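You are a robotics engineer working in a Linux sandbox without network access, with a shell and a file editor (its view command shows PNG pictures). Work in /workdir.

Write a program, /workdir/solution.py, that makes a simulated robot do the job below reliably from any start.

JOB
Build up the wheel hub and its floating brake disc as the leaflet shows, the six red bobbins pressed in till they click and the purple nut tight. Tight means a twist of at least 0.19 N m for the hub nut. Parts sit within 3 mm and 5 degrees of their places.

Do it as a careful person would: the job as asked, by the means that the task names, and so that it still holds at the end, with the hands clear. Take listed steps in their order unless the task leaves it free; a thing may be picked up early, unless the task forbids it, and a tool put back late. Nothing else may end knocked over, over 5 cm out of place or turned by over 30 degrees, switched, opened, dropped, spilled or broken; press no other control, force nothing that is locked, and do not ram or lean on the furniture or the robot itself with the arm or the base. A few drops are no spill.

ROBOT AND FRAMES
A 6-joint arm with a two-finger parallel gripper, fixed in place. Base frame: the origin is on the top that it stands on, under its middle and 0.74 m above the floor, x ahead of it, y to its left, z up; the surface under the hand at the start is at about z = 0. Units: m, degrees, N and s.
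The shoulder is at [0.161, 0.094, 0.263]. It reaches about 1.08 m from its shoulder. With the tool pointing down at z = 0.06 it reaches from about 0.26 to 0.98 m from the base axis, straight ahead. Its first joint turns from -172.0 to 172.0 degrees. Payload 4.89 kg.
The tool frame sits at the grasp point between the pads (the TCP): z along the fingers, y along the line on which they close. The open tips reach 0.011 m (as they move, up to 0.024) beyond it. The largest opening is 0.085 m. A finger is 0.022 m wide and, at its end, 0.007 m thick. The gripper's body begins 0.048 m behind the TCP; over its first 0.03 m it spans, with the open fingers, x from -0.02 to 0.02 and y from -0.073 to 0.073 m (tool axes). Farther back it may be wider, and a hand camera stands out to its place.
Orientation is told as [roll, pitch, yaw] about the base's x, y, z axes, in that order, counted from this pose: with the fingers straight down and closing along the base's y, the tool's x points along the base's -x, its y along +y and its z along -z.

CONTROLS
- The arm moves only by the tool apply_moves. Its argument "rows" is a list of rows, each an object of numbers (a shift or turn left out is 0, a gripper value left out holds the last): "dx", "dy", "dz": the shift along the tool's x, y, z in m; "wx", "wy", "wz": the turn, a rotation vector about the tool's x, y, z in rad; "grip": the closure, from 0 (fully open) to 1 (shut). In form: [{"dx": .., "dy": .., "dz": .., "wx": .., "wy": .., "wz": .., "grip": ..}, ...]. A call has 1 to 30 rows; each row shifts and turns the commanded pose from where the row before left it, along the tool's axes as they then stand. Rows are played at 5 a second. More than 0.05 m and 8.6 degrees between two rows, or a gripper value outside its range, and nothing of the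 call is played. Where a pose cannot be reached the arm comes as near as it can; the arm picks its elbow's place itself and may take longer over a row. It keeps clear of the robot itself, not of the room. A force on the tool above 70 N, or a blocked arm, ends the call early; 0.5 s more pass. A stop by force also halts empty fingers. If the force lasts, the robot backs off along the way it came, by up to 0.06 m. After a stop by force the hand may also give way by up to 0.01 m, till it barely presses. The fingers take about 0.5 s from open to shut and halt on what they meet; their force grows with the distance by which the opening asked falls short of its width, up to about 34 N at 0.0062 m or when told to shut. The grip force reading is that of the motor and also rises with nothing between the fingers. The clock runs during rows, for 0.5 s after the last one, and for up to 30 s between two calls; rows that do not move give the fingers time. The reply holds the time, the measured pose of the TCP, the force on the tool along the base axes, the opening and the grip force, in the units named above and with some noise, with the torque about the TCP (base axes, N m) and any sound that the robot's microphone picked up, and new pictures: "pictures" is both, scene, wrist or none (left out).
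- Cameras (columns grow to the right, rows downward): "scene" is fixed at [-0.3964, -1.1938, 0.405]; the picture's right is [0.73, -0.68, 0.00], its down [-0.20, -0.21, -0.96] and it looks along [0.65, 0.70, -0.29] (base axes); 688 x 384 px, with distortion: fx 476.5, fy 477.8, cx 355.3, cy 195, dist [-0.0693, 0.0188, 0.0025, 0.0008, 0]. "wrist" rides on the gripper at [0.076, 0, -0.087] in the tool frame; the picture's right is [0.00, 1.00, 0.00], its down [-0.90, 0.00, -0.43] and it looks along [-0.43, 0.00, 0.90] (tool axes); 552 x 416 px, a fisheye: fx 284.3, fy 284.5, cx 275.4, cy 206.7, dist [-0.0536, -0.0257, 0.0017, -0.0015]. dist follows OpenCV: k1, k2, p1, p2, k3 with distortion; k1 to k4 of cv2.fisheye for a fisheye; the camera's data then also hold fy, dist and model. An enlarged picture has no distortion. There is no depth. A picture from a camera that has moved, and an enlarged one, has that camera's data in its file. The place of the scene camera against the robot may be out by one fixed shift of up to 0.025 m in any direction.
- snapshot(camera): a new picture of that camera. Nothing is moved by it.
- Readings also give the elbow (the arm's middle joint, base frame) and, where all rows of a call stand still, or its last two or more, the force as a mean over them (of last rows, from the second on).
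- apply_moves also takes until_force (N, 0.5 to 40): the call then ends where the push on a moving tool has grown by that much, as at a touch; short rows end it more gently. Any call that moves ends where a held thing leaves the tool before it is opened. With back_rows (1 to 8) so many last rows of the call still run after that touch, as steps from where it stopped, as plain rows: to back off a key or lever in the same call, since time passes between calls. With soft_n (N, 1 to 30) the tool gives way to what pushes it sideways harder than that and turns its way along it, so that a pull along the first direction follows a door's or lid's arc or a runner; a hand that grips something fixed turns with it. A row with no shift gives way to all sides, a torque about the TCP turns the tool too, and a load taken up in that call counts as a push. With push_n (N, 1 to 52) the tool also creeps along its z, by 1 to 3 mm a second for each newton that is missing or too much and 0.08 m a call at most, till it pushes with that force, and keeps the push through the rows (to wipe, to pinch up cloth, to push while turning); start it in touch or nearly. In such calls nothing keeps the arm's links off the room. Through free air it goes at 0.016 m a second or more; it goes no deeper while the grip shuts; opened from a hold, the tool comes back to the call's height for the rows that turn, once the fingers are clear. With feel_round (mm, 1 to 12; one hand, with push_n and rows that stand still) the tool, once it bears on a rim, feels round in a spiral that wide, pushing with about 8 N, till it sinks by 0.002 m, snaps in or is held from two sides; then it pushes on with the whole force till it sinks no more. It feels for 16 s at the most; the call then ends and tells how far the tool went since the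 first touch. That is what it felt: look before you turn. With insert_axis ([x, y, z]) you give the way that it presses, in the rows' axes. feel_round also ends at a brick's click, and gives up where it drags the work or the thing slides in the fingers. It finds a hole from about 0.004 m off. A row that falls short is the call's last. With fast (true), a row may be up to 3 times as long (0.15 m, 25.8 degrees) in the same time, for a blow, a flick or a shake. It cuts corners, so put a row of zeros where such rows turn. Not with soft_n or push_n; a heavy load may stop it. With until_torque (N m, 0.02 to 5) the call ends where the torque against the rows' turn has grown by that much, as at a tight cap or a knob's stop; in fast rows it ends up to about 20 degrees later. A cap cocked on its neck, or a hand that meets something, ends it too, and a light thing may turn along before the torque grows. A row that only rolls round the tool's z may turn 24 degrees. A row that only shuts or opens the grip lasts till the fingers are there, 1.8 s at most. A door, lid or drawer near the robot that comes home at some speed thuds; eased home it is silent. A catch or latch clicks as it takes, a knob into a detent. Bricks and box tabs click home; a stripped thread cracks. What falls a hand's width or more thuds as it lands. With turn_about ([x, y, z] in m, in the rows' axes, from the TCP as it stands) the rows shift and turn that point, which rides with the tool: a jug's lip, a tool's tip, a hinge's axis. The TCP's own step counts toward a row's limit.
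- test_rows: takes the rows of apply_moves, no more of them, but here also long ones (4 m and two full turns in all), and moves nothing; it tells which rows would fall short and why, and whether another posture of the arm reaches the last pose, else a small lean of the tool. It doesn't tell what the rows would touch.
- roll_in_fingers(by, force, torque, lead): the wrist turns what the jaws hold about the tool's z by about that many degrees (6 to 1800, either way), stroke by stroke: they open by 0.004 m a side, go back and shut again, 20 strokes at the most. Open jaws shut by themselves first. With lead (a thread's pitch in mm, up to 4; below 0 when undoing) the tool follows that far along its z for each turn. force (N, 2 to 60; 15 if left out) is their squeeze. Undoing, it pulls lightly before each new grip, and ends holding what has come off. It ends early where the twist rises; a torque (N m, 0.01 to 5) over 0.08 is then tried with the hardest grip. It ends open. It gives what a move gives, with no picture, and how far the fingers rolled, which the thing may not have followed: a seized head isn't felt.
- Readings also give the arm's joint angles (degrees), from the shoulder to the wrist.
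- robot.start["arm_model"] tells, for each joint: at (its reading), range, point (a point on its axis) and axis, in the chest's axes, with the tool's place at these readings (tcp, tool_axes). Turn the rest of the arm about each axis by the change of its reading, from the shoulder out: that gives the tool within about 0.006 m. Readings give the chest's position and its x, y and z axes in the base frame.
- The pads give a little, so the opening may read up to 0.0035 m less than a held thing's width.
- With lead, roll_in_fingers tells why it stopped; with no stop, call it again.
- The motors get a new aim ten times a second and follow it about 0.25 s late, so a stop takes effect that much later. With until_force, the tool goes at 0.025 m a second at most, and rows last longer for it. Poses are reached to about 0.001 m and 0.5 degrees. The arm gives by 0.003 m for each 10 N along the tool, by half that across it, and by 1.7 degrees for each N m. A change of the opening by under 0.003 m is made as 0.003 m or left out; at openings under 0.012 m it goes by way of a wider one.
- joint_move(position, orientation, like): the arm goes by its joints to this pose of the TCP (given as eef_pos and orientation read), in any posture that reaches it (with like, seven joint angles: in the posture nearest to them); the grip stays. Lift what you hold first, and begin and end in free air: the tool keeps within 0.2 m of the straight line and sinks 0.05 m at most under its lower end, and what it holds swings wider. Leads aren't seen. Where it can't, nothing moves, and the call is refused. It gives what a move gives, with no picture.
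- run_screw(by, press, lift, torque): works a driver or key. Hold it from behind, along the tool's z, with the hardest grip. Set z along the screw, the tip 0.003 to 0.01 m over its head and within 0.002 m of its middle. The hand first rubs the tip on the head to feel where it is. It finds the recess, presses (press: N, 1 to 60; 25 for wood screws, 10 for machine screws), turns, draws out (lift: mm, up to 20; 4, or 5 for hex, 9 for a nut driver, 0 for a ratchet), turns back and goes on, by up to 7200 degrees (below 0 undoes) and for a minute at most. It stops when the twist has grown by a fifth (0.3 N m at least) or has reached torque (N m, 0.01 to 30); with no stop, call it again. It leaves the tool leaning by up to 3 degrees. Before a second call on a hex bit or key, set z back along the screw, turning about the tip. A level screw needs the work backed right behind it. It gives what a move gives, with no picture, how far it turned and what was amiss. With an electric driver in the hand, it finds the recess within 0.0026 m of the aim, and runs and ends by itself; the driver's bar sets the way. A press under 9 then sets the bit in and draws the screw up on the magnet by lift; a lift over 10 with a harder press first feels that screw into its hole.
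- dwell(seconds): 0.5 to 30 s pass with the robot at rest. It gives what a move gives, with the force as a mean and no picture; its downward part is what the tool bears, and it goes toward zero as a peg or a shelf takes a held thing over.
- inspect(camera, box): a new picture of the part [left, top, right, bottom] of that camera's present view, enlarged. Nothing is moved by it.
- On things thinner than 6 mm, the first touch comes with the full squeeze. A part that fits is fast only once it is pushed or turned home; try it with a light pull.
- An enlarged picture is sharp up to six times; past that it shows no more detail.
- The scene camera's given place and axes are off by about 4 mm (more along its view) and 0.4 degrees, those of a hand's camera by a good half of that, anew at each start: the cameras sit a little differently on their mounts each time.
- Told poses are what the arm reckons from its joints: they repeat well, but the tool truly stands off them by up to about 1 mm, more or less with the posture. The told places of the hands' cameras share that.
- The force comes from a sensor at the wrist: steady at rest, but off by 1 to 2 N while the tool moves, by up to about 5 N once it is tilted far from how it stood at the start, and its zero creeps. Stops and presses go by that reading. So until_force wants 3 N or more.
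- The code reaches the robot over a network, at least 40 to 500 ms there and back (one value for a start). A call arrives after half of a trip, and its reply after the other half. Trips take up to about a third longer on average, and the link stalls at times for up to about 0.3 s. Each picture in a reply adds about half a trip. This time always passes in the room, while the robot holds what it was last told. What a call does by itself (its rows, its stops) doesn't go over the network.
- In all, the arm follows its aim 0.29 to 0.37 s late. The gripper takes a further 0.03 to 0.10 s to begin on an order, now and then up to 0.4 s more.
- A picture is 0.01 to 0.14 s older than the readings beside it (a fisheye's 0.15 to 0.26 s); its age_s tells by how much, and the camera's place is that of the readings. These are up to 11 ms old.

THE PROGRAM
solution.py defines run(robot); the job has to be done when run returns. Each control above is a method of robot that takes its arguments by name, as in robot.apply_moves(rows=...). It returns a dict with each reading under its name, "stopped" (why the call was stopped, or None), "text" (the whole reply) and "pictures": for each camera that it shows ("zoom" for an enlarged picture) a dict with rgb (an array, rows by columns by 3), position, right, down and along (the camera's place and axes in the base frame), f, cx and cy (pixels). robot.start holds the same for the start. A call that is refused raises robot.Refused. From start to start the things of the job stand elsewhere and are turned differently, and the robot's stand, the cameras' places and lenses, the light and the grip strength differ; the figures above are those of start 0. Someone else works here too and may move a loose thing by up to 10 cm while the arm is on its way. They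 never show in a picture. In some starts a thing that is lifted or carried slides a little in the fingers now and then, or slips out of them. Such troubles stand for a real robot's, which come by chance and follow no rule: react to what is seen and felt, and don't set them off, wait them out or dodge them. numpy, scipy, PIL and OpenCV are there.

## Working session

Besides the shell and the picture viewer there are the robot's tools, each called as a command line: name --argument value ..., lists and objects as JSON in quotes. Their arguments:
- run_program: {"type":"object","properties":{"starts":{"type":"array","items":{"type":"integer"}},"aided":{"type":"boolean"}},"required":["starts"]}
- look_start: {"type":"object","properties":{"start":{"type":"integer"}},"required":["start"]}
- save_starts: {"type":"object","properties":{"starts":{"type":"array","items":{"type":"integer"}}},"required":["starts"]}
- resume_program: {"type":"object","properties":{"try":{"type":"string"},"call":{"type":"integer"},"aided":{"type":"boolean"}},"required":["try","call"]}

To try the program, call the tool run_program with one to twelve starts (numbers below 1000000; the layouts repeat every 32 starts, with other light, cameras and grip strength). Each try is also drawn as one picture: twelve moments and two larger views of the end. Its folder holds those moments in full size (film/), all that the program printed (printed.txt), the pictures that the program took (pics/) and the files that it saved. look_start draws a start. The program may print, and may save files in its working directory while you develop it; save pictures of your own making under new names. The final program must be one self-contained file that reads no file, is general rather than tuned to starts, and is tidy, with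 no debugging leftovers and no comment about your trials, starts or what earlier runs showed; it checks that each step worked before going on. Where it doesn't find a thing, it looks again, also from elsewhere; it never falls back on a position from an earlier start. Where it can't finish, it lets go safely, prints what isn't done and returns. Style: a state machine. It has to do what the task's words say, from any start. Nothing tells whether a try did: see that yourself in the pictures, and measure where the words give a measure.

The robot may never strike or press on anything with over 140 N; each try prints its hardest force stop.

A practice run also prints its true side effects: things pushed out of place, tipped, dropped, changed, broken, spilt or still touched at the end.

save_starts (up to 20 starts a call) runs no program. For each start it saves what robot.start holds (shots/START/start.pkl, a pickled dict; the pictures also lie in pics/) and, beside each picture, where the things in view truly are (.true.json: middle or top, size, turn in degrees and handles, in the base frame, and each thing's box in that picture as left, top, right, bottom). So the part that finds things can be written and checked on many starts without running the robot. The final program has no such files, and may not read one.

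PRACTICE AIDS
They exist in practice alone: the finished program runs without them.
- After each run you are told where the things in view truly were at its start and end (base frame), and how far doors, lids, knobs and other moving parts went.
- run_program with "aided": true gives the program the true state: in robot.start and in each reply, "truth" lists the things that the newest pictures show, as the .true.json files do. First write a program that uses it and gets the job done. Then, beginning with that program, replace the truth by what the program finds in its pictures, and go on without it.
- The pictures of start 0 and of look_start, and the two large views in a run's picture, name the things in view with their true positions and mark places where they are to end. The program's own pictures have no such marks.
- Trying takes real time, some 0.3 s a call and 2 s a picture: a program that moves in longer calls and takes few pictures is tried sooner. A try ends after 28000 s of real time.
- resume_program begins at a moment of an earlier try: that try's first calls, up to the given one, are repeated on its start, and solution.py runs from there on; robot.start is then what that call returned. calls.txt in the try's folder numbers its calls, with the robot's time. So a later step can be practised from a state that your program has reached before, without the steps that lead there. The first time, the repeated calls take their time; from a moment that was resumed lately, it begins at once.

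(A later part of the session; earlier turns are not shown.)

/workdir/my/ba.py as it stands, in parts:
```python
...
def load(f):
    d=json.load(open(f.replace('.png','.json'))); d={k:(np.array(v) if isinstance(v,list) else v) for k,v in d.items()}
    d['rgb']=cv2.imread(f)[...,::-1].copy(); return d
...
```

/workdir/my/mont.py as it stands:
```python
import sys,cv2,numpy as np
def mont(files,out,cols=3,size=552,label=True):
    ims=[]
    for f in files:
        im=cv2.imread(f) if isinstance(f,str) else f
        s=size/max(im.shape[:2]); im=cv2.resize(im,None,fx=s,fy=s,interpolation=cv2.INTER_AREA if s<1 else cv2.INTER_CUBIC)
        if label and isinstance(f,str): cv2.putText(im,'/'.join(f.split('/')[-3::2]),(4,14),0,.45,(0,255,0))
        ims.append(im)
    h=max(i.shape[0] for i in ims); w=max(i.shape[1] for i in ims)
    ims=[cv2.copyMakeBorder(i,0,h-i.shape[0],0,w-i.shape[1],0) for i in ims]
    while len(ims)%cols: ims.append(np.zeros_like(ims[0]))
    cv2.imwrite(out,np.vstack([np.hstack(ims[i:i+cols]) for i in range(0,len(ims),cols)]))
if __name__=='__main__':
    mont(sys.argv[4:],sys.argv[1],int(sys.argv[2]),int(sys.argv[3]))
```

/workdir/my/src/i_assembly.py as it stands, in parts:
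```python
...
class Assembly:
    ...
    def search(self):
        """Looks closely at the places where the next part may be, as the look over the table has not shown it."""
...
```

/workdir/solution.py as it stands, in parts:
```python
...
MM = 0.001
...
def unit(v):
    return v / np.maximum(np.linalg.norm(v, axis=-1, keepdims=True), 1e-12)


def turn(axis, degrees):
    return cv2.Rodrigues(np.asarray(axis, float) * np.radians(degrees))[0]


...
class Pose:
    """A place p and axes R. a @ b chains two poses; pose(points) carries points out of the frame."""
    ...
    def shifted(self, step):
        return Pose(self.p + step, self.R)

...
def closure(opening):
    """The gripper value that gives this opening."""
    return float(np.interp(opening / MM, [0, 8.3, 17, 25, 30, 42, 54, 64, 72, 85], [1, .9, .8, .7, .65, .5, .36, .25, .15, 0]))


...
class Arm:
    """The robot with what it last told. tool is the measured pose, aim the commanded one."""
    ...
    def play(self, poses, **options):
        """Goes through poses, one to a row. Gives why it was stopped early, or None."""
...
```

```bash
cd /workdir && cat my/src/b_shapes.py | sed -n 75,184p
```

```text
def circle(radius, z, centre=(0, 0), count=40, arc=(0, 360)):
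    a = np.radians(np.linspace(*arc, count, endpoint=False))
    points = np.c_[centre[0] + radius * np.cos(a), centre[1] + radius * np.sin(a), 0 * a + z]
    return np.c_[points * MM, -np.sin(a), np.cos(a), 0 * a]


def polyline(corners, count):
    corners = np.array(corners, float) * MM
    share = (np.arange(count)[:, None] + 1) / (count + 1)
    return np.vstack([np.c_[a + share * (b - a), np.tile(unit(b - a), (count, 1))]
                      for a, b in zip(corners, corners[1:])])


def rectangle(x, y, z, count):
    return polyline([(x[i], y[j], z) for i, j in ((0, 0), (1, 0), (1, 1), (0, 1), (0, 0))], count)


def repeated(outline, times):
    return np.vstack([moved_outline(outline, flat_pose(0 * Z, 360 * k / times)) for k in range(times)])


def moved_outline(outline, pose):
    return np.hstack([pose(outline[:, :3]), outline[:, 3:] @ pose.R.T])


def teeth(count, root, tip, z):
    corners = [(-0.14, tip), (0.14, tip), (0.36, root), (0.64, root), (0.86, tip)]
    return repeated(polyline([bearing_to(a * 360 / count) * r + Z * z for a, r in corners], 1), count)


@dataclass(eq=False)
class Shape:
    """A kind of thing, with its origin in the middle of its underside."""
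    name: str
    solids: list
    round_edges: np.ndarray = None      # edges that look the same however the thing is turned
    other_edges: np.ndarray = None
    period: float = 0                   # the turn that takes it into itself; 0 if it is round
    width: float = 0                    # across the place where the fingers take it
    tip_level: float = 0                # how far down the fingertips go there
    travel: float = 0                   # how far it has to be driven on from where it comes to rest

    @cached_property
    def outline(self):
        return np.vstack([e for e in (self.round_edges, self.other_edges) if e is not None])

    @cached_property
    def radius(self):
        return max(np.abs([*s.low[:2], *s.high[:2]]).max() for s in self.solids)

    @cached_property
    def height(self):
        return max(s.high[2] for s in self.solids)

    @cached_property
    def skin(self):
        return np.vstack([s.skin(min(self.radius / 3, 9 * MM)) for s in self.solids])


def ring_shape(name, bore, radius, height, rims, other_edges=None, period=0, travel=0):
    edges = np.vstack([circle(r, z) for r, z in rims])
    return Shape(name, [tube(bore, radius, (0, height))], edges, other_edges, period, 2 * radius * MM, height / 4 * MM, travel * MM)


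HOLE_CIRCLE = 63 * MM
CARRIER = Shape(
    "carrier", [tube(17.8, 27, (0, 19)), tube(26, 51.5, (0, 9))] + spokes((50, 72.5), (-10.5, 10.5), (0, 5)),
    np.vstack([circle(26.2, 19), circle(18.5, 19), circle(51, 9, count=60)]),
    np.vstack([repeated(circle(5.2, 5, (63, 0), 14), 6), repeated(circle(4.5, 9, (0, 39), 20), 3)]),
    period=120, width=54 * MM, tip_level=11 * MM)
DISC = Shape(
    "brake disc", [tube(74, 100, (0, 4))] + spokes((52, 75), (-10, 10), (0, 4)),
    circle(100, 4, count=90),
    repeated(np.vstack([circle(5.15, 4, (63, 0), 12), circle(74, 4, count=6, arc=(15, 51)),
                        polyline([(73, -12.3, 4), (52, -7, 4), (52, 7, 4), (73, 12.3, 4)], 3)]), 6),
    period=60, width=26 * MM, tip_level=-11.5 * MM)
BOBBIN_RIMS = [np.vstack([circle(r, z) for r, z in rims]) for rims in
               ([(8.5, 9.9), (8.5, 18.85), (7.55, 20)], [(4.8, 1.35), (3.6, 0), (4.8, 10)])]      # of its head and of its stem
BOBBIN = Shape("bobbin", [tube(0, 8.5, (10, 18.9)), tube(0, 7.5, (18, 20)), tube(0, 4.8, (1.3, 10)), tube(0, 3.6, (0, 2))],
               np.vstack([BOBBIN_RIMS[0], BOBBIN_RIMS[1][:40]]), width=17 * MM, tip_level=12.3 * MM, travel=1.4 * MM)
BOBBIN_HEAD = np.array([0, 0, 15 * MM])
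TOOTHED_RING = ring_shape("toothed ring", 17.8, 29, 9, [(17.8, 9), (17.8, 0.3)], teeth(20, 26, 29, 9), period=18)
BEARING = ring_shape("bearing", 17.8, 27.5, 10, [(17.9, 8.8), (20.4, 9.1), (25.1, 8.9), (27.5, 9), (17.8, 0.6), (27.5, 0.5)])
SPACER = ring_shape("spacer", 17.8, 22, 15, [(17.8, 14.3), (22, 14.3), (17.8, 1), (22, 1)])
NUT = ring_shape("nut", 16.55, 25, 12, [(16.55, 12), (16.55, 0.3)], teeth(12, 23.5, 25, 12), period=30, travel=6.5)

HOLE = Shape("hole", [], circle(5.15, 0))

# The hub jig's x axis points away from its label, toward the leaflet.
SPINDLE_TOP = 110.5 * MM
STUDS = Shape("studs", [tube(0, 4, (36, 48.5), 39 * bearing_to(a)) for a in (0, 120, 240)], None,
              repeated(circle(2.5, 48.5, (39, 0), 10), 3), period=120)
HUB = Shape(
    "hub jig",
    [tube(0, 17.5, (36, 110.5)), tube(0, 48, (0, 36)), tube(0, 53, (0, 16)), box((-75, 70), (-70, 70), (0, 8))]
    + [tube(0, 7, (8, 15), corner) for corner in itertools.product((-62, 58), (-58, 58))],
    np.vstack([circle(48, 36, count=70), circle(11, 110.5)]),
    np.vstack([rectangle((-75, 70), (-70, 70), 8, 20), rectangle((-72.5, -59.5), (-30, 30), 8.2, 8)]))
WALL = box((360, 500), (-1200, 1200), (0, 1500))
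BOARD = Shape("bobbin board", [box((-20, 20), (-135, 135), (0, 18))], None, rectangle((-20, 20), (-135, 135), 18, 20))
DISC_REST = Shape("disc rest", [box((-53, -37), (-95, 95), (0, 22)), box((37, 53), (-95, 95), (0, 22)),
                                box((-37, 37), (-10, 10), (0, 14))], None,
                  repeated(rectangle((37, 53), (-95, 95), 22, 24), 2), period=180)
# The leaflet's origin is the middle of its lower edge.
LEAFLET = Shape("leaflet", [box((0, 45), (-210, 210), (0, 306), Pose(R=turn(Y, 30))), box((60, 195), (-210, 210), (0, 110)),
                            box((120, 170), (-210, 210), (0, 230))], None,
                polyline([(153, -210, 265), (0, -210, 0), (0, 210, 0), (153, 210, 265), (153, -210, 265)], 30))
```

```bash
cd /workdir && cat > my/disc.py <<'E'
from dev import *
import os
for f in sorted(glob.glob('runs/*/log.pkl')):
    d=os.path.dirname(f); t=d+'/dev.txt' if os.path.exists(d+'/dev.txt') else d+'/printed.txt'
    txt=open(t).read(); L=pickle.load(open(f,'rb'))
    for m in re.finditer(r'#(\d+) \d+s approach brake disc\n\s+(fit|park) (lean \S+)',txt):
        n=int(m[1]); out=[]; held=False
        for k in range(n,min(n+40,len(L))):
            name,kw,r=L[k]
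            if name!='apply_moves': continue
            g=kw['rows'][0].get('grip')
            if g==1: held=True; t0=r['time']; out.append(f"G{r['grasp_force']:.0f} o{r['opening']*1000:.1f} z{r['eef_pos'][2]*1000:.0f}|"); continue
            if held:
                if g is not None: out.append('open'); break
                M=np.hypot(*r['moment'][:2]); out.append(f"{r['time']-t0:.0f}s:{r['opening']*1000:.1f}/{M:.2f}")
                if r['opening']<.02: break
        nxt=re.search(r'carry brake disc\n\s+ref brak .* (d=\S+ a=\S+ s=\S+)',txt[m.end():m.end()+400])
        print(d[5:],m[3],' '.join(out[:7]),'...',out[-1] if out else '',nxt[1] if nxt else '')
E
python3 my/disc.py
```

```text
017_start1 lean 0 G42 o24.1 z33| 3s:24.4/0.35 11s:24.4/0.43 13s:24.4/0.43 16s:24.4/0.36 18s:24.4/0.34 20s:24.4/0.35 ... open d=[0.2,-1.1,0.6] a=1.0 s=0.87
018_start1 lean 0 G43 o24.1 z33| 3s:24.4/0.35 11s:24.4/0.28 13s:24.4/0.43 16s:24.4/0.39 18s:24.4/0.38 20s:24.4/0.30 ... open d=[1.4,0.2,0.7] a=0.9 s=0.74
018_start11 lean 10 G28 o24.4 z36| 3s:24.4/0.43 6s:24.4/0.44 13s:24.4/0.51 16s:24.4/0.48 22s:24.4/0.48 25s:24.4/0.48 ... open d=[0.2,-0.5,-1.2] a=0.4 s=0.93
018_start2 lean 0 G29 o24.4 z34| 3s:24.4/0.36 10s:24.4/0.34 12s:24.4/0.36 14s:24.4/0.38 19s:24.4/0.37 21s:24.4/0.38 ... open d=[-0.5,-0.6,1.0] a=0.5 s=0.88
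018_start5 lean 0 G30 o24.0 z35| 3s:24.3/0.27 9s:0.0/0.18 ... 9s:0.0/0.18 
020_start5 lean 7 G31 o24.3 z27| 3s:24.3/0.37 6s:24.3/0.31 11s:24.3/0.39 13s:24.3/0.42 15s:24.3/0.50 20s:24.3/0.39 ... open d=[0.5,-0.5,1.1] a=1.0 s=0.94
021_start4 lean 0 G45 o23.9 z34| 3s:23.9/0.45 6s:23.9/0.41 11s:23.9/0.39 13s:23.9/0.40 16s:23.9/0.46 18s:23.9/0.43 ... open d=[2.2,0.8,2.4] a=2.5 s=0.60
021_start6 lean 0 G32 o24.4 z34| 3s:24.4/0.36 6s:24.4/0.42 10s:0.0/0.11 ... 10s:0.0/0.11 
021_start6 lean 17 G32 o24.4 z44| 4s:24.4/0.38 9s:24.4/0.39 15s:24.4/0.40 17s:24.4/0.34 22s:24.4/0.31 23s:24.4/0.35 ... open d=[2.0,0.4,-1.0] a=0.1 s=0.94
021_start8 lean 30 G34 o25.6 z36| 4s:25.3/0.25 8s:0.0/0.41 ... 8s:0.0/0.41 
021_start8 lean 8 G34 o24.3 z28| 3s:24.3/0.39 10s:24.3/0.43 12s:24.3/0.38 14s:24.3/0.39 19s:24.3/0.41 21s:24.3/0.45 ... open d=[-0.4,2.0,-0.1] a=0.2 s=0.92
023_start19 lean 0 G30 o24.4 z33| 3s:24.4/0.40 10s:24.4/0.38 12s:24.4/0.48 14s:24.4/0.46 16s:24.4/0.41 20s:24.4/0.45 ... open d=[-1.1,0.6,-1.4] a=0.5 s=0.95
023_start25 lean 0 G42 o24.0 z34| 3s:24.0/0.50 4s:24.0/0.46 7s:24.3/0.49 13s:24.3/0.43 15s:24.3/0.47 17s:24.3/0.45 ... open d=[0.2,0.2,1.0] a=1.3 s=0.67
023_start26 lean 0 G40 o24.1 z34| 3s:24.4/0.39 6s:24.4/0.43 12s:24.4/0.33 14s:24.4/0.40 19s:24.4/0.34 22s:24.4/0.33 ... open d=[-1.0,-0.2,-1.2] a=0.8 s=0.93
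023_start26 lean 2 G40 o24.4 z54| 3s:0.0/0.05 ... 3s:0.0/0.05 
023_start26 lean 3 G40 o24.1 z52| 3s:0.0/0.13 ... 3s:0.0/0.13 
023_start26 lean 3 G40 o24.4 z52| 4s:24.4/0.35 5s:24.4/0.37 7s:24.4/0.40 9s:24.4/0.44 14s:24.4/0.49 16s:24.4/0.45 ... open d=[-0.8,-0.3,-0.4] a=0.6 s=0.94
023_start3 lean 0 G35 o23.9 z33| 3s:24.5/0.38 10s:24.5/0.41 12s:24.5/0.42 14s:24.5/0.38 19s:24.5/0.42 21s:24.5/0.40 ... open d=[0.1,1.4,-0.8] a=0.3 s=0.93
023_start31 lean 0 G34 o24.4 z35| 3s:24.4/0.32 4s:24.4/0.24 7s:24.4/0.34 13s:24.4/0.41 15s:24.4/0.42 17s:24.4/0.38 ... open d=[-0.8,1.2,-1.5] a=0.5 s=0.93
023_start9 lean 0 G40 o24.5 z34| 3s:24.5/0.35 7s:24.5/0.35 13s:24.5/0.20 16s:24.5/0.23 19s:24.5/0.28 24s:24.5/0.25 ... open d=[-0.5,-0.6,1.2] a=1.1 s=0.93
026_start0 lean 0 G34 o24.1 z34| 4s:24.4/0.43 10s:24.4/0.38 12s:24.4/0.43 13s:24.4/0.41 18s:24.4/0.42 20s:24.4/0.46 ... open d=[-1.2,-0.1,-0.8] a=0.1 s=0.95
026_start12 lean 0 G30 o24.1 z34| 4s:24.4/0.44 7s:24.4/0.41 13s:18.3/1.47 ... 13s:18.3/1.47 
026_start12 lean 0 G30 o24.4 z24| 2s:0.0/0.11 ... 2s:0.0/0.11 
026_start12 lean 0 G31 o24.4 z24| 2s:0.0/0.09 ... 2s:0.0/0.09 
026_start12 lean 0 G31 o24.4 z25| 1s:0.0/0.04 ... 1s:0.0/0.04 
026_start12 lean 0 G31 o24.4 z24| 2s:0.0/0.12 ... 2s:0.0/0.12 
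026_start12 lean 0 G30 o24.4 z25| 1s:0.0/0.21 ... 1s:0.0/0.21 
026_start14 lean 0 G33 o23.9 z35| 4s:24.4/0.48 7s:24.4/0.53 13s:24.4/0.52 15s:24.4/0.51 16s:24.4/0.53 21s:24.4/0.51 ... open d=[0.2,0.1,-1.4] a=0.5 s=0.92
026_start22 lean 0 G37 o23.9 z33| 3s:24.5/0.40 7s:24.5/0.35 13s:21.6/0.62 15s:22.9/0.56 18s:22.9/0.59 21s:21.6/0.44 ... 27s:0.0/0.04 d=[1.6,2.3,-2.7] a=2.0 s=0.21
026_start22 lean 23 G36 o23.9 z41| 4s:24.5/0.37 10s:24.5/0.30 13s:24.5/0.30 18s:24.5/0.32 21s:24.5/0.30 23s:24.5/0.28 ... open d=[-2.5,0.6,-1.4] a=1.2 s=0.88
026_start7 lean 0 G42 o24.1 z33| 3s:24.5/0.45 6s:24.5/0.42 12s:24.5/0.43 14s:24.5/0.36 18s:24.5/0.42 20s:24.5/0.39 ... open d=[0.3,0.6,-1.1] a=1.4 s=0.72
```

```bash
cd /workdir && cat > my/slides.py <<'E'
import re,glob,os
for d in sorted(glob.glob('runs/01[89]*')+glob.glob('runs/02[1-9]*')+glob.glob('runs/03*')):
    t=d+'/dev.txt' if os.path.exists(d+'/dev.txt') else d+'/printed.txt'
    txt=open(t).read(); out=[]
    for m in re.finditer(r'carry [a-z ]+\n\s+ref (\w+) .* d=\[(.*?)\] a=(\S+)',txt):
        v=[float(x) for x in m[2].split(',')]
        out.append(f'{v[2]:.1f}' if abs(v[2])<2.6 and float(m[3])<3 else f'[{m[1]} {v[2]:.1f} a{m[3]}]')
    print(d[5:],len(re.findall('disc (slipped|has turned|does not sit)',txt)),len(re.findall('slipped',txt)),' '.join(out))
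E
python3 my/slides.py
```

```text
018_start1 0 2 -0.8 -0.5 0.5 0.7 -1.1 -1.0 0.3 -0.8 -0.0 -0.6 0.7 0.2 -0.7 0.2 0.4
018_start11 0 0 -0.9 -0.7 1.0 -1.2 -1.3 0.2 0.9 1.0 0.7 0.5 0.3 0.3 -0.8 0.0 0.6
018_start2 0 0 -0.4 -0.0 0.3 0.0 1.0 0.4 0.6 -0.2 0.3 0.5 0.4 0.5 0.1 0.5 -0.6 -0.8 -0.6 0.6
018_start5 1 1 -0.9 -0.7 -0.8 0.1
019_start5 0 0 
021_start3 0 1 0.7 0.7
021_start4 0 0 0.2 0.5 0.6 2.4 0.1 1.1 0.2 0.5 1.3 0.4 0.8 0.6 0.7 0.6 0.6 0.3 0.2
021_start6 1 2 -0.6 0.5 0.9 -1.0 1.0 -0.6 -0.7 0.4 0.7 [bobb 3.0 a1.0] [bobb 3.0 a0.4] 0.5 0.4 0.5 0.5 0.5 0.2 0.9
021_start8 1 1 -0.2 -0.9 -0.3 0.5 -0.1 1.0 -1.5 -0.3 -0.6 0.3 0.2 0.4 -0.3 -0.6 0.9 0.3 0.2 -0.3 -0.2
022_start2 0 0 
023_start19 0 0 -0.0 0.6 -1.4 -1.0 -0.0 0.5 -0.7 0.3 0.6 0.1 -0.0 0.7 0.2 -0.0 -0.4 0.5 -0.0 0.4
023_start25 0 0 2.0 1.9 -0.7 0.6 1.0 0.6 -1.6 -0.4 -1.3 -0.9 -1.4 0.7 0.2 0.3 0.1 -0.2 -0.3 0.3
023_start26 2 2 0.4 0.9 0.5 1.9 1.1 -1.2 -0.4 0.7 0.3 0.9 -0.6 1.9 2.4 1.7 0.2 1.0 1.0 1.2 1.4 1.2 1.0
023_start3 0 1 0.3 0.3 1.2 -0.8 -0.0 -0.1 -0.2 0.8 0.4 -0.9 2.0 -0.2 0.3 -0.4 -1.3 -0.1 0.4 0.8 0.7 -0.0 -0.1
023_start31 0 0 -0.7 2.1 -0.6 0.8 -1.5 0.9 -0.5 -0.4 -0.2 0.2 0.3 -1.0 -0.1 -0.3 1.1 0.3 0.7 0.7 0.0 0.7
023_start9 0 0 0.5 -0.3 0.1 1.1 1.2 -0.2 0.6 0.3 -0.2 0.3 [bobb 2.6 a0.3] 0.2 -0.0 -0.8 0.0 0.0 0.2 0.4 0.8 0.5
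024_start26 0 0 
025_start26 0 0 
026_start0 0 0 -0.1 -0.4 1.0 -0.8 0.9 -0.2 0.3 -0.9 0.4 0.5 [bobb 3.1 a2.5] 0.7 0.5 0.1 0.6 -0.0 0.1
026_start12 7 6 -0.4 -0.5 -2.0 0.8
026_start14 0 0 -0.4 -0.5 1.0 -1.4 0.3 -0.1 0.6 0.9 0.7 0.8 0.7 0.1 -0.2 -0.1 0.3
026_start22 2 3 0.5 -0.1 0.1 0.8 [brak -2.7 a2.0] -1.4 -0.8 0.0 -0.2 -0.2 0.2 0.6 2.5 -0.1 1.5 -0.3 0.6 0.3 0.2 0.7 0.1 -0.2 0.0
026_start24 0 0 -0.3 0.1
026_start7 0 4 -0.4 0.1 0.6 -1.1 -0.4 -0.6 -1.3 -0.9 -0.4 0.2 -0.2 -0.5 0.4 -0.3 0.1
```

```bash
cd /workdir && cat my/build.py && cat my/rec.py | head -120
```

```text
import glob,sys
"""build.py [final | resume RUN CALL [state [stop]]]"""
code=''.join(open(f).read() for f in sorted(glob.glob('/workdir/my/src/*.py')))
if sys.argv[1:]!=['final']: code+=open('/workdir/my/rec.py').read()
if sys.argv[1:2]==['resume']:
    from replay import *
    m=replay(sys.argv[2],int(sys.argv[3]))
    g={}; exec(open('/workdir/my/rec.py').read().split('def _pack')[1].split('def _unpack')[0].join(['def _pack','']),g)
    R=dict(bench=g['_pack'](m.A.bench),mount=m.A.arm.mount.tolist(),state=(sys.argv[4:5] or ['recover'])[0],stop=int((sys.argv[5:6] or [0])[0]))
    code=code.replace('_RESUME = None','_RESUME = '+repr(R)); print(len(m.A.bench.fitted()),'fitted')
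open('/workdir/solution.py','w').write(code); compile(code,'solution.py','exec'); print(len(code.splitlines()),'lines')


# ======================= development only =======================
import pickle as _pk, time as _tm
_RESUME = None
_TRUTH = []
def _ps(p): return f"({p.p[0]*1000:.1f},{p.p[1]*1000:.1f},{p.p[2]*1000:.1f})y{p.yaw:.1f}t{p.tilt:.1f}"
class _Rec:
    def __init__(s, robot):
        s.r, s.start, s.Refused, s.log, s.n, s.t = robot, robot.start, robot.Refused, [], 0, 0
        s.keep('start', {}, robot.start)
    def keep(s, name, kw, r):
        q = dict(r); q['pictures'] = {c: {k: v for k, v in p.items() if k != 'rgb'} for c, p in (r.get('pictures') or {}).items()}
        s.log.append((name, kw, q))
    def __getattr__(s, name):
        def call(**kw):
            r = getattr(s.r, name)(**kw); s.keep(name, kw, r); s.n += 1; s.t = r.get('time', s.t)
            if r.get('truth') and r.get('pictures'): _TRUTH[:] = r['truth']
            heard = [l for l in r['text'].splitlines() if l.startswith('heard')]
            if name == 'test_rows':
                pass
            elif r.get('stopped') or heard or name == 'roll_in_fingers':
                print(f"      #{s.n} p={r['eef_pos']} F={r['contact_force']} M={r['moment']}", (r['stopped'] or '')[:70], *heard)
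            return r
        return call
def _wrap():
    g = globals()
    def state(name):
        f = getattr(Assembly, name)
        def w(self):
            t = _tm.process_time(); n = self.robot.n
            if name not in ('choose', 'accept', 'pick', 'report'): print(f"#{n} {self.robot.t:.0f}s {name} {self.part.shape.name if self.part else ''}")
            r = f(self)
            if name == 'calibrate': print('   hub', _ps(self.bench.hub), 'mount', (self.arm.mount[:3]*1000).round(1), np.degrees(self.arm.mount[3:]).round(2))
            if name == 'take_stock':
                inv = self.bench.hub.inverse()
                print('  ', ' '.join(f"{p.shape.name[:4]}{(p.pose.p*1000).round().astype(int).tolist()}".replace(', ', ',') for p in self.bench.loose()))
                print('  ', *[f"{k.name} {_ps(inv @ v)}" for k, v in self.bench.furniture.items()])
            if name == 'approach' and r == self.pick: print(f"   {'fit' if self.errand.spots is None else 'park'} lean {lean_of(self.berth.tool):.0f} yaw {self.berth.tool.yaw:.0f} open {self.berth.opening*1000:.0f} cost {self.berth.cost:.0f}")
            if name in ('lower', 'park'): print('   left at', _ps(self.part.pose), 'goal', _ps(self.goal))
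            if _tm.process_time() - t > 12: print(f'   cpu {_tm.process_time() - t:.0f}s')
            return r
        w.__name__ = name; setattr(Assembly, name, w)
    for name in 'seek_hub survey calibrate take_stock search choose examine approach pick carry lower park press tighten accept recover withdraw report'.split(): state(name)
    def fit(name):
        f = g[name]
        def w(views, shape, pose, *a, **k):
            r = f(views, shape, pose, *a, **k)
            d = (r[0].p - pose.p) * 1000
            e = ''
            mid = r[0](Z * shape.height / 2)
            T = [t for t in _TRUTH if shape.name.split()[-1] in t['name'] and ('spacer' in t['name']) == (shape is SPACER) and math.dist(t['centre'], mid) < 0.03]
            if T:
                t = min(T, key=lambda t: math.dist(t['centre'], mid)); e = f" err={((mid - t['centre']) * 1000).round(1).tolist()}".replace(', ', ',')
            print(f"   {name[:3]} {shape.name[:4]} {_ps(r[0])} d={d.round(1).tolist()} a={angle_between(r[0].axis, pose.axis):.1f} s={r[1]:.2f}".replace(', ', ',') + e)
            if _HOOK: _HOOK(name, views, shape, pose, r, a, k)
            return r
        g[name] = w
    fit('recognise'); fit('refit')
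    f = Assembly.sight
    def sight(self, goal):
        r = f(self, goal); print('   sight', ((r.p - goal.p) * 1000).round(2)); return r
    Assembly.sight = sight
_HOOK = None
_wrap()
def _pack(b):
    P = lambda p: (p.p.tolist(), p.R.tolist())
    return (P(b.hub), {k.name: P(v) for k, v in b.furniture.items()}, [(p.shape.name, P(p.pose), p.examined, p.fitted) for p in b.parts], b.edge.tolist())
def _unpack(s):
    S = {v.name: v for v in globals().values() if isinstance(v, Shape)}; P = lambda p: Pose(p[0], np.array(p[1]))
    return Bench(P(s[0]), {S[k]: P(v) for k, v in s[1].items()}, [Part(S[n], P(p), e, f) for n, p, e, f in s[2]], np.array(s[3], np.float32))
def _begin(r):
    A = Assembly(r)
    if _RESUME:
        A.bench, A.calibrated = _unpack(_RESUME['bench']), True
        A.arm.mount[:] = _RESUME['mount']
        A.seek_hub = getattr(A, _RESUME['state'])
        if _RESUME.get('stop'):
            acc = A.accept
            def accept():
                n = acc(); return A.report if len(A.bench.fitted()) >= _RESUME['stop'] else n
            A.accept = accept
    return A
def run(robot):
    import sys, io
    if _RESUME:
        s = dict(robot.dwell(seconds=0.5)); s['pictures'] = robot.snapshot(camera='wrist')['pictures']; robot.start = s
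    r = _Rec(robot)
    out, sys.stdout = sys.stdout, io.StringIO()
    try: _begin(r).run()
    finally:
        t, sys.stdout = sys.stdout.getvalue(), out
        open('dev.txt', 'w').write(t)
        print(' | '.join(l[9:70] if l[0] == 'H' else l[:60] for l in t.splitlines() if l[:1] in 'HNT' and l)[-500:])
        _pk.dump(r.log, open('log.pkl', 'wb'))
```

```bash
cd /workdir && cat > my/t_margin.py <<'E'

def run(robot):
    s = dict(robot.dwell(seconds=0.5)); s['pictures'] = robot.snapshot(camera='wrist')['pictures']; robot.start = s
    arm = Arm(robot); out = []
    far = -arm.tool.R[:, 1] * [1, 1, 0]; far = unit(far); ax = np.cross(Z, far)
    base = arm.tool; pinch = base(10 * MM * Z)
    def at(a): return Pose(pinch, turn(ax, a)) @ base.shifted(-pinch)
    def rep(tag):
        M = np.mean([robot.dwell(seconds=0.5)['moment'] for _ in range(4)], 0); r = robot.dwell(seconds=0.5)
        out.append(f"{tag}: M={M @ ax:.2f} Fz={r['mean force'][2]:.1f} o={r['opening']*1000:.1f} G={r['grasp_force']:.0f}")
    rep('0')
    for a in range(3, 46, 3):
        arm.play([at(a - 2), at(a - 1), at(a), at(a)]); rep(a)
    for a in range(42, 14, -3):
        arm.play([at(a + 2), at(a + 1), at(a), at(a)]); rep(a)
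    robot.snapshot(camera='scene')
    print(' | '.join(out)); open('o.txt', 'w').write('\n'.join(out))
E
cat my/src/*.py my/t_margin.py > solution.py
```

```text
(no output)
```

resume_program --try "026_start12" --call 159

```text
start 12: the program ran to its end; ended at 491 s after 158 calls; force stops 0; side effects: hub disc is still touched; picture: runs/027_start12/film.png
truly, at the start (base frame, m): disc carrier middle [0.265, -0.687, 0.01], turned -57.0 degrees; floating brake disc middle [0.238, -0.167, 0.024], turned -110.0 degrees; toothed ring middle [0.004, -0.538, 0.005], turned 82.0 degrees; wheel bearing middle [0.437, -0.914, 0.005], turned -80.0 degrees; bearing spacer middle [0.274, -0.84, 0.008], turned -175.0 degrees; wheel bearing middle [0.118, -0.743, 0.005], turned -171.0 degrees; disc bobbin middle [0.194, -0.389, 0.01], turned -141.0 degrees; disc bobbin middle [0.19, -0.563, 0.01], turned 96.0 degrees; disc bobbin middle [0.188, -0.511, 0.01], turned 128.0 degrees; disc bobbin middle [0.396, -0.544, 0.01], turned -81.0 degrees; disc bobbin middle [0.045, -0.606, 0.01], turned -175.0 degrees; disc bobbin middle [0.208, -0.351, 0.01], turned 1.0 degrees; hub nut middle [0.087, -0.886, 0.006], turned 43.0 degrees; bobbin board middle [0.13, -0.46, 0.009], turned -90.0 degrees
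truly, at the end (base frame, m): disc carrier middle [0.28, -0.46, 0.046], turned -90.0 degrees; floating brake disc middle [0.27, -0.167, 0.071], turned -111.0 degrees; toothed ring middle [0.004, -0.538, 0.005], turned 82.0 degrees; wheel bearing middle [0.437, -0.914, 0.005], turned -80.0 degrees; bearing spacer middle [0.274, -0.84, 0.008], turned -175.0 degrees; wheel bearing middle [0.118, -0.743, 0.005], turned -171.0 degrees; disc bobbin middle [0.36, -0.3, 0.01], turned -140.0 degrees; disc bobbin middle [0.19, -0.563, 0.01], turned 96.0 degrees; disc bobbin middle [0.139, -0.66, 0.01], turned 127.0 degrees; disc bobbin middle [0.396, -0.544, 0.01], turned -81.0 degrees; disc bobbin middle [0.045, -0.606, 0.01], turned -175.0 degrees; disc bobbin middle [0.42, -0.201, 0.01], turned 3.0 degrees; hub nut middle [0.087, -0.886, 0.006], turned 43.0 degrees; disc rest middle [0.238, -0.167, 0.011], turned -118.0 degrees; leaflet middle [0.525, -0.491, 0.133], turned -90.0 degrees; bobbin board middle [0.13, -0.46, 0.009], turned -90.0 degrees
0: M=0.36 Fz=-5.5 o=24.4 G=31 | 3: M=0.32 Fz=-4.7 o=24.4 G=31 | 6: M=0.35 Fz=-4.0 o=24.4 G=31 | 9: M=0.28 Fz=-4.3 o=24.4 G=31 | 12: M=0.11 Fz=-4.0 o=24.4 G=31 | 15: M=-0.24 Fz=-1.9 o=24.1 G=30 | 18: M=-0.27 Fz=-1.4 o=24.4 G=31 | 21: M=-0.30 Fz=-0.5 o=24.4 G=31 | 24: M=-0.23 Fz=-1.3 o=24.4 G=31 | 27: M=-0.18 Fz=-0.7 o=24.4 G=31 | 30: M=-0.24 Fz=-0.6 o=24.4 G=31 | 33: M=-0.21 Fz=-0.5 o=24.4 G=31 | 36: M=-0.30 Fz=-0.3 o=24.4 G=30 | 39: M=-0.16 Fz=-0.5 o=24.4 G=31 | 42: M=-0.10 Fz=-0.1 o=24.4 G=31 | 45: M=-0.16 Fz=-0.3 o=24.4 G=31 | 42: M=-0.01 Fz=-0.6 o=24.4 G=31 | 39: M=0.07 Fz=-1.8 o=24.4 G=31 | 36: M=0.34 Fz=-3.9 o=24.4 G=31 | 33: M=0.43 Fz=-3.7 o=24.4 G=31 | 30: M=0.34 Fz=-4.1 o=24.4 G=31 | 27: M=0.39 Fz=-4.7 o=24.4 G=31 | 24: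 M=0.28 Fz=-4.5 o=24.4 G=31 | 21: M=0.38 Fz=-4.6 o=24.4 G=31 | 18: M=0.42 Fz=-5.0 o=24.4 G=31 | 15: M=0.43 Fz=-5.0 o=24.4 G=31
```

```bash
cd /workdir && python3 - <<'E'
import pickle
L=pickle.load(open('runs/026_start12/log.pkl','rb'))
open('my/t_rows.py','w').write('R161='+repr(L[161][1]['rows'])+'\nR162='+repr(L[162][1]['rows'])+'\n')
E
cat my/t_rows.py > solution.py; cat >> solution.py <<'E'
def run(robot):
    out=[]
    def rep(t,r): out.append(f"{t}: t={r['time']} o={r['opening']*1000:.1f} G={r['grasp_force']:.0f} M={r['moment']} F={r['contact_force']} {r['stopped'] or ''}"[:130])
    rep('up',robot.apply_moves(rows=R161))
    rep('over',robot.apply_moves(rows=R162))
    print(' | '.join(out))
E
```

```text
(no output)
```

resume_program --try "026_start12" --call 159

```text
start 12: the program ran to its end; ended at 325 s after 2 calls; force stops 0; side effects: hub disc is still touched; picture: runs/028_start12/film.png
truly, at the start (base frame, m): disc carrier middle [0.265, -0.687, 0.01], turned -57.0 degrees; floating brake disc middle [0.238, -0.167, 0.024], turned -110.0 degrees; toothed ring middle [0.004, -0.538, 0.005], turned 82.0 degrees; wheel bearing middle [0.437, -0.914, 0.005], turned -80.0 degrees; bearing spacer middle [0.274, -0.84, 0.008], turned -175.0 degrees; wheel bearing middle [0.118, -0.743, 0.005], turned -171.0 degrees; disc bobbin middle [0.194, -0.389, 0.01], turned -141.0 degrees; disc bobbin middle [0.19, -0.563, 0.01], turned 96.0 degrees; disc bobbin middle [0.188, -0.511, 0.01], turned 128.0 degrees; disc bobbin middle [0.396, -0.544, 0.01], turned -81.0 degrees; disc bobbin middle [0.045, -0.606, 0.01], turned -175.0 degrees; disc bobbin middle [0.208, -0.351, 0.01], turned 1.0 degrees; hub nut middle [0.087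, -0.886, 0.006], turned 43.0 degrees; bobbin board middle [0.13, -0.46, 0.009], turned -90.0 degrees
truly, at the end (base frame, m): disc carrier middle [0.28, -0.46, 0.046], turned -90.0 degrees; floating brake disc middle [0.279, -0.46, 0.144], turned -30.0 degrees; toothed ring middle [0.004, -0.538, 0.005], turned 82.0 degrees; wheel bearing middle [0.437, -0.914, 0.005], turned -80.0 degrees; bearing spacer middle [0.274, -0.84, 0.008], turned -175.0 degrees; wheel bearing middle [0.118, -0.743, 0.005], turned -171.0 degrees; disc bobbin middle [0.36, -0.3, 0.01], turned -140.0 degrees; disc bobbin middle [0.19, -0.563, 0.01], turned 96.0 degrees; disc bobbin middle [0.139, -0.66, 0.01], turned 127.0 degrees; disc bobbin middle [0.396, -0.544, 0.01], turned -81.0 degrees; disc bobbin middle [0.045, -0.606, 0.01], turned -175.0 degrees; disc bobbin middle [0.42, -0.201, 0.01], turned 3.0 degrees; hub nut middle [0.087, -0.886, 0.006], turned 43.0 degrees; leaflet middle [0.525, -0.491, 0.133], turned -90.0 degrees; bobbin board middle [0.13, -0.46, 0.009], turned -90.0 degrees; disc rest middle [0.238, -0.167, 0.011], turned -118.0 degrees
up: t=319.3 o=24.4 G=31 M=[-0.06, -0.37, -0.01] F=[0.0, -0.6, -6.0]  | over: t=325.3 o=24.4 G=31 M=[0.3, -0.16, 0.0] F=[0.2, 0.3, -4.5]
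```

```bash
cd /workdir && cat > my/t_margin.py <<'E'

def run(robot):
    s = dict(robot.dwell(seconds=0.5)); s['pictures'] = robot.snapshot(camera='wrist')['pictures']; robot.start = s
    arm = Arm(robot); out = []
    far = -arm.tool.R[:, 1] * [1, 1, 0]; far = unit(far); ax = np.cross(Z, far)
    base = arm.tool; pinch = base(10 * MM * Z)
    def at(a): return Pose(pinch, turn(ax, a)) @ base.shifted(-pinch)
    def rep(tag):
        M = np.mean([robot.dwell(seconds=0.5)['moment'] for _ in range(4)], 0); r = robot.dwell(seconds=0.5)
        t = [x for x in robot.snapshot(camera='scene')['truth'] if 'floating' in x['name']]
        out.append(f"{tag}: M={M @ ax:.2f} o={r['opening']*1000:.1f} G={r['grasp_force']:.0f} z={t[0]['centre'][2] if t else 0}")
        return r['opening'] > 0.01
    rep('0')
    if ROLL:
        arm.play([at(a) for a in range(1, 13 + ROLL)] + [at(12 + ROLL)]); arm.play([at(a) for a in range(12 + ROLL, ROLL - 1, -1)] + [at(ROLL)]); rep('rolled')
    for o in (19, 20, 21, 22, 22.5, 23, 23.5, 24, 24.5, 25):
        robot.apply_moves(rows=[{'grip': closure(o * MM)}]); robot.dwell(seconds=2)
        if not rep(o): break
        robot.apply_moves(rows=[{'grip': 1}])
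    print(' | '.join(out)); open('o.txt', 'w').write('\n'.join(out))
E
(cat my/src/*.py my/t_margin.py; echo ROLL=0) > solution.py
```

```text
(no output)
```

resume_program --try "026_start12" --call 159 --aided true

```text
start 12: the program ran to its end; ended at 426 s after 98 calls; force stops 0; side effects: none; picture: runs/029_start12/film.png
truly, at the start (base frame, m): disc carrier middle [0.265, -0.687, 0.01], turned -57.0 degrees; floating brake disc middle [0.238, -0.167, 0.024], turned -110.0 degrees; toothed ring middle [0.004, -0.538, 0.005], turned 82.0 degrees; wheel bearing middle [0.437, -0.914, 0.005], turned -80.0 degrees; bearing spacer middle [0.274, -0.84, 0.008], turned -175.0 degrees; wheel bearing middle [0.118, -0.743, 0.005], turned -171.0 degrees; disc bobbin middle [0.194, -0.389, 0.01], turned -141.0 degrees; disc bobbin middle [0.19, -0.563, 0.01], turned 96.0 degrees; disc bobbin middle [0.188, -0.511, 0.01], turned 128.0 degrees; disc bobbin middle [0.396, -0.544, 0.01], turned -81.0 degrees; disc bobbin middle [0.045, -0.606, 0.01], turned -175.0 degrees; disc bobbin middle [0.208, -0.351, 0.01], turned 1.0 degrees; hub nut middle [0.087, -0.886, 0.006], turned 43.0 degrees; bobbin board middle [0.13, -0.46, 0.009], turned -90.0 degrees
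truly, at the end (base frame, m): disc carrier middle [0.28, -0.46, 0.046], turned -90.0 degrees; floating brake disc middle [0.272, -0.167, 0.024], turned -111.0 degrees; toothed ring middle [0.004, -0.538, 0.005], turned 82.0 degrees; wheel bearing middle [0.437, -0.914, 0.005], turned -80.0 degrees; bearing spacer middle [0.274, -0.84, 0.008], turned -175.0 degrees; wheel bearing middle [0.118, -0.743, 0.005], turned -171.0 degrees; disc bobbin middle [0.36, -0.3, 0.01], turned -140.0 degrees; disc bobbin middle [0.19, -0.563, 0.01], turned 96.0 degrees; disc bobbin middle [0.139, -0.66, 0.01], turned 127.0 degrees; disc bobbin middle [0.396, -0.544, 0.01], turned -81.0 degrees; disc bobbin middle [0.045, -0.606, 0.01], turned -175.0 degrees; disc bobbin middle [0.42, -0.201, 0.01], turned 3.0 degrees; hub nut middle [0.087, -0.886, 0.006], turned 43.0 degrees; disc rest middle [0.238, -0.167, 0.011], turned -118.0 degrees; leaflet middle [0.525, -0.491, 0.133], turned -90.0 degrees; bobbin board middle [0.13, -0.46, 0.009], turned -90.0 degrees
0: M=0.36 o=24.4 G=31 z=0.059 | 19: M=0.38 o=24.4 G=31 z=0.059 | 20: M=-0.03 o=24.4 G=19 z=0.041 | 21: M=0.01 o=24.4 G=19 z=0.041 | 22: M=-0.03 o=24.4 G=20 z=0.041 | 22.5: M=0.07 o=24.4 G=18 z=0.04 | 23: M=-0.02 o=23.5 G=0 z=0.024 | 23.5: M=-0.00 o=24.1 G=0 z=0.024 | 24: M=-0.00 o=24.9 G=0 z=0.024 | 24.5: M=0.00 o=24.9 G=0 z=0.024 | 25: M=-0.03 o=26.1 G=0 z=0.024
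```

```bash
cd /workdir && sed -i 's/for o in (19, 20, 21, 22, 22.5, 23, 23.5, 24, 24.5, 25):/for o in (20, 21, 22, 22.5):/' my/t_margin.py && python3 - <<'E'
s=open('/workdir/my/t_margin.py').read()
a=s.index("    if ROLL:"); b=s.index("    print(' | '")
s=s[:a]+'''    for ROLL in (8, 12, 16, 20, 25):
        arm.aim = arm.tool; now = np.degrees(Rotation.from_matrix(arm.tool.R @ base.R.T).as_rotvec() @ ax)
        arm.play([at(a) for a in np.arange(now + 1, 13 + ROLL)] + [at(12 + ROLL)]); arm.play([at(a) for a in range(12 + ROLL, ROLL - 1, -1)] + [at(ROLL)]); rep(f'rolled {ROLL}')
        robot.apply_moves(rows=[{'grip': closure(21 * MM)}]); robot.dwell(seconds=2)
        if not rep('soft'): break
        robot.apply_moves(rows=[{'grip': 1}])
'''+s[b:]
open('/workdir/my/t_margin.py','w').write(s)
E
cat my/src/*.py my/t_margin.py > solution.py
```

```text
(no output)
```

resume_program --try "026_start12" --call 159 --aided true

```text
start 12: the program ran to its end; ended at 446 s after 94 calls; force stops 0; side effects: hub disc is still touched; picture: runs/030_start12/film.png
truly, at the start (base frame, m): disc carrier middle [0.265, -0.687, 0.01], turned -57.0 degrees; floating brake disc middle [0.238, -0.167, 0.024], turned -110.0 degrees; toothed ring middle [0.004, -0.538, 0.005], turned 82.0 degrees; wheel bearing middle [0.437, -0.914, 0.005], turned -80.0 degrees; bearing spacer middle [0.274, -0.84, 0.008], turned -175.0 degrees; wheel bearing middle [0.118, -0.743, 0.005], turned -171.0 degrees; disc bobbin middle [0.194, -0.389, 0.01], turned -141.0 degrees; disc bobbin middle [0.19, -0.563, 0.01], turned 96.0 degrees; disc bobbin middle [0.188, -0.511, 0.01], turned 128.0 degrees; disc bobbin middle [0.396, -0.544, 0.01], turned -81.0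 degrees; disc bobbin middle [0.045, -0.606, 0.01], turned -175.0 degrees; disc bobbin middle [0.208, -0.351, 0.01], turned 1.0 degrees; hub nut middle [0.087, -0.886, 0.006], turned 43.0 degrees; bobbin board middle [0.13, -0.46, 0.009], turned -90.0 degrees
truly, at the end (base frame, m): disc carrier middle [0.28, -0.46, 0.046], turned -90.0 degrees; floating brake disc middle [0.27, -0.167, 0.037], turned -110.0 degrees; toothed ring middle [0.004, -0.538, 0.005], turned 82.0 degrees; wheel bearing middle [0.437, -0.914, 0.005], turned -80.0 degrees; bearing spacer middle [0.274, -0.84, 0.008], turned -175.0 degrees; wheel bearing middle [0.118, -0.743, 0.005], turned -171.0 degrees; disc bobbin middle [0.36, -0.3, 0.01], turned -140.0 degrees; disc bobbin middle [0.19, -0.563, 0.01], turned 96.0 degrees; disc bobbin middle [0.139, -0.66, 0.01], turned 127.0 degrees; disc bobbin middle [0.396, -0.544, 0.01], turned -81.0 degrees; disc bobbin middle [0.045, -0.606, 0.01], turned -175.0 degrees; disc bobbin middle [0.42, -0.201, 0.01], turned 3.0 degrees; hub nut middle [0.087, -0.886, 0.006], turned 43.0 degrees; disc rest middle [0.238, -0.168, 0.011], turned -118.0 degrees; leaflet middle [0.525, -0.491, 0.133], turned -90.0 degrees; bobbin board middle [0.13, -0.46, 0.009], turned -90.0 degrees
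0: M=0.36 o=24.4 G=31 z=0.059 | rolled 8: M=0.38 o=24.4 G=30 z=0.047 | soft: M=-0.02 o=24.4 G=19 z=0.041 | rolled 12: M=0.39 o=24.4 G=30 z=0.045 | soft: M=0.07 o=24.4 G=19 z=0.04 | rolled 16: M=0.34 o=24.4 G=30 z=0.042 | soft: M=0.03 o=24.4 G=18 z=0.039 | rolled 20: M=0.41 o=24.4 G=30 z=0.041 | soft: M=0.00 o=24.9 G=19 z=0.037 | rolled 25: M=0.38 o=24.4 G=31 z=0.04 | soft: M=-0.01 o=24.9 G=19 z=0.037
```

```bash
cd /workdir && cat > my/hold.py <<'E'
import pickle,glob,collections,numpy as np
D=collections.defaultdict(list)
for f in sorted(glob.glob('runs/02[136]*/log.pkl')):
    L=pickle.load(open(f,'rb')); ref=None
    for n,(name,kw,r) in enumerate(L):
        if name!='apply_moves': continue
        g=kw['rows'][0].get('grip')
        if g is not None:
            if ref is not None: D[round(ref/3)*3].append(round(worst,1))
            ref=r['opening']*1000 if g==1 and r['opening']>.004 else None; worst=0
        elif ref is not None:
            d=r['opening']*1000-ref
            if r['opening']<.002: ref=None
            elif abs(d)>abs(worst): worst=d
for k in sorted(D): print(k,len(D[k]),sorted(D[k])[:4],sorted(D[k])[-4:])
E
python3 my/hold.py; cat my/tp.py; cat my/ed.py
```

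```text
18 132 [0, 0, 0, 0] [0, 0, 0, 0]
24 15 [-5.8, 0, 0, 0] [0.4, 0.5, 0.6, 0.6]
42 8 [-0.7, -0.7, 0, 0] [0, 0, 0, 0]
45 6 [-0.3, 0, 0, 0] [0, 0, 0, 0]
48 6 [-0.4, -0.3, 0, 0] [0, 0, 0, 0]
51 10 [-0.3, 0, 0, 0] [0, 0, 0, 0]
54 45 [-0.4, -0.3, -0.3, -0.3] [0, 0, 0, 0]
57 18 [-1.0, -0.6, -0.5, -0.3] [0, 0, 0, 0]
from dev import *
import time
def bench_of(i):
    T=truth_of(i)
    bs=[flat_pose([*x['centre'][:2],0],x['yaw']+90) for x in T if x['name']=='bobbin board']
    if not bs: return None
    hub=bs[0]@Pose((.15,0,0))
    lt=[flat_pose([*x['centre'][:2],0],x['yaw']+90)@Pose((-.0965,0,0)) for x in T if x['name']=='leaflet'] or [hub@Pose((.162,0,0))]
    B=Bench(hub,{BOARD:bs[0],LEAFLET:lt[0]})
    for x in T:
        if x['name']=='disc rest': B.furniture[DISC_REST]=flat_pose([*x['centre'][:2],0],x['yaw'])
        if x['name'] in NAMES:
            sh=NAMES[x['name']]; c=np.array(x['centre'])
            if x['tilt']>20:
                R=turn(Z,x['yaw'])@turn(Y,x['tilt']); p=Pose(c,R)@Pose((0,0,-.01)); p=p.shifted(-Z*p(sh.skin)[:,2].min())
            else: p=flat_pose([*c[:2],max(0,x['foot_top_z'][0])],x['yaw'])
            B.parts.append(Part(sh,p,True))
    B.edge=hub(np.array([[-.44,-.6,0],[.35,-.6,0],[.35,.5,0],[-.44,.5,0]]))[:,None,:2].astype(np.float32)
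    return B
def do(B,e,here,log):
    room=Room(B,e.part); t=time.time()
    g=next(e.grasps(room,here),None)
    if not g: log.append(f"[no {'park' if e.spots else 'fit'} {e.part.shape.name} {time.time()-t:.0f}s]"); return None
    load=load_of(e.part,g.tool); out=room.way_out(g.tool,load)
    v=[]
    for k in range(2): v.append(next(room.viewpoints(here,e.part.middle,e.part.shape.radius,.18,(40,50,28),v)))
    r1=next(Room(B).routes(v[1],g.hover,g.opening),None)
    goal,b=next(e.placings(room,load,out[-1]))
    r2=next(room.routes(out[-1],b.hover,e.part.shape.width,load),None)
    s=f"{'P:' if e.spots else ''}{e.part.shape.name[:4]}"
    if lean_of(g.tool)>1 or lean_of(b.tool)>5: s+=f" l{lean_of(g.tool):.0f}>{lean_of(b.tool):.0f}"
    if g.cost>8 or b.cost>8: s+=f" c{g.cost:.0f}>{b.cost:.0f}"
    if len(out)>3: s+=f" slide{level_distance(out[1].p,out[-1].p)*1000:.0f}"
    if abs(wrap(v[0].yaw-v[1].yaw))<55: s+=f" v{abs(wrap(v[0].yaw-v[1].yaw)):.0f}"
    if not r1: s+=' NOROUTE1'
    if not r2: s+=' NOROUTE2'
    if time.time()-t>4: s+=f" {time.time()-t:.0f}s"
    log.append(s)
    e.part.pose=goal; e.part.fitted=e.spots is None
    if 100<goal.tilt<140: e.part.pose=Pose([*goal.p[:2],.0085],turn(Z,heading(goal.axis))@turn(Y,90))
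    return b.hover
if __name__=='__main__':
  for i in map(int,sys.argv[1:]):
    B=bench_of(i)
    if not B: continue
    here=Pose([.5,0,.35],FINGERS_DOWN); log=[]; t0=time.time()
    for p in sorted(B.loose(),key=lambda p:-p.pose.p[2]):
        if p.shape not in(DISC,CARRIER) and B.crowds_hub(p): here=do(B,Errand(p,B.free_spots(p)),here,log) or do(B,Errand(p,B.free_spots(p),False),here,log) or here
    for sh in [CARRIER,DISC]+[BOBBIN]*6+[TOOTHED_RING,BEARING,SPACER,BEARING,NUT]:
        p=B.loose(sh)[0]
        for k in range(4):
            h=(p.pose.tilt<40 and do(B,Errand(p),here,log)) or do(B,Errand(p,B.free_spots(p)),here,log) or (p.pose.tilt>40 and do(B,Errand(p,B.free_spots(p),False),here,log))
            if not h: log.append('STUCK '+ps(B.hub.inverse()@p.pose)); p.pose=B.seats(sh)[0]; p.fitted=True; break
            here=h
            if p.fitted: break
    print(i,' | '.join(log),f'{time.time()-t0:.0f}s',flush=True)
def sub(f,a,b):
    p='/workdir/my/src/'+f if not f.startswith('my/') else '/workdir/'+f
    s=open(p).read(); assert s.count(a)==1,(f,s.count(a),a); open(p,'w').write(s.replace(a,b))
def between(f,a,b,new):
    """replace from the start of a up to (not including) b"""
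    p='/workdir/my/src/'+f if not f.startswith('my/') else '/workdir/'+f
    s=open(p).read(); assert s.count(a)==1,(f,s.count(a),a); i=s.index(a); j=s.index(b,i+1) if b else len(s); open(p,'w').write(s[:i]+new+s[j:])
```

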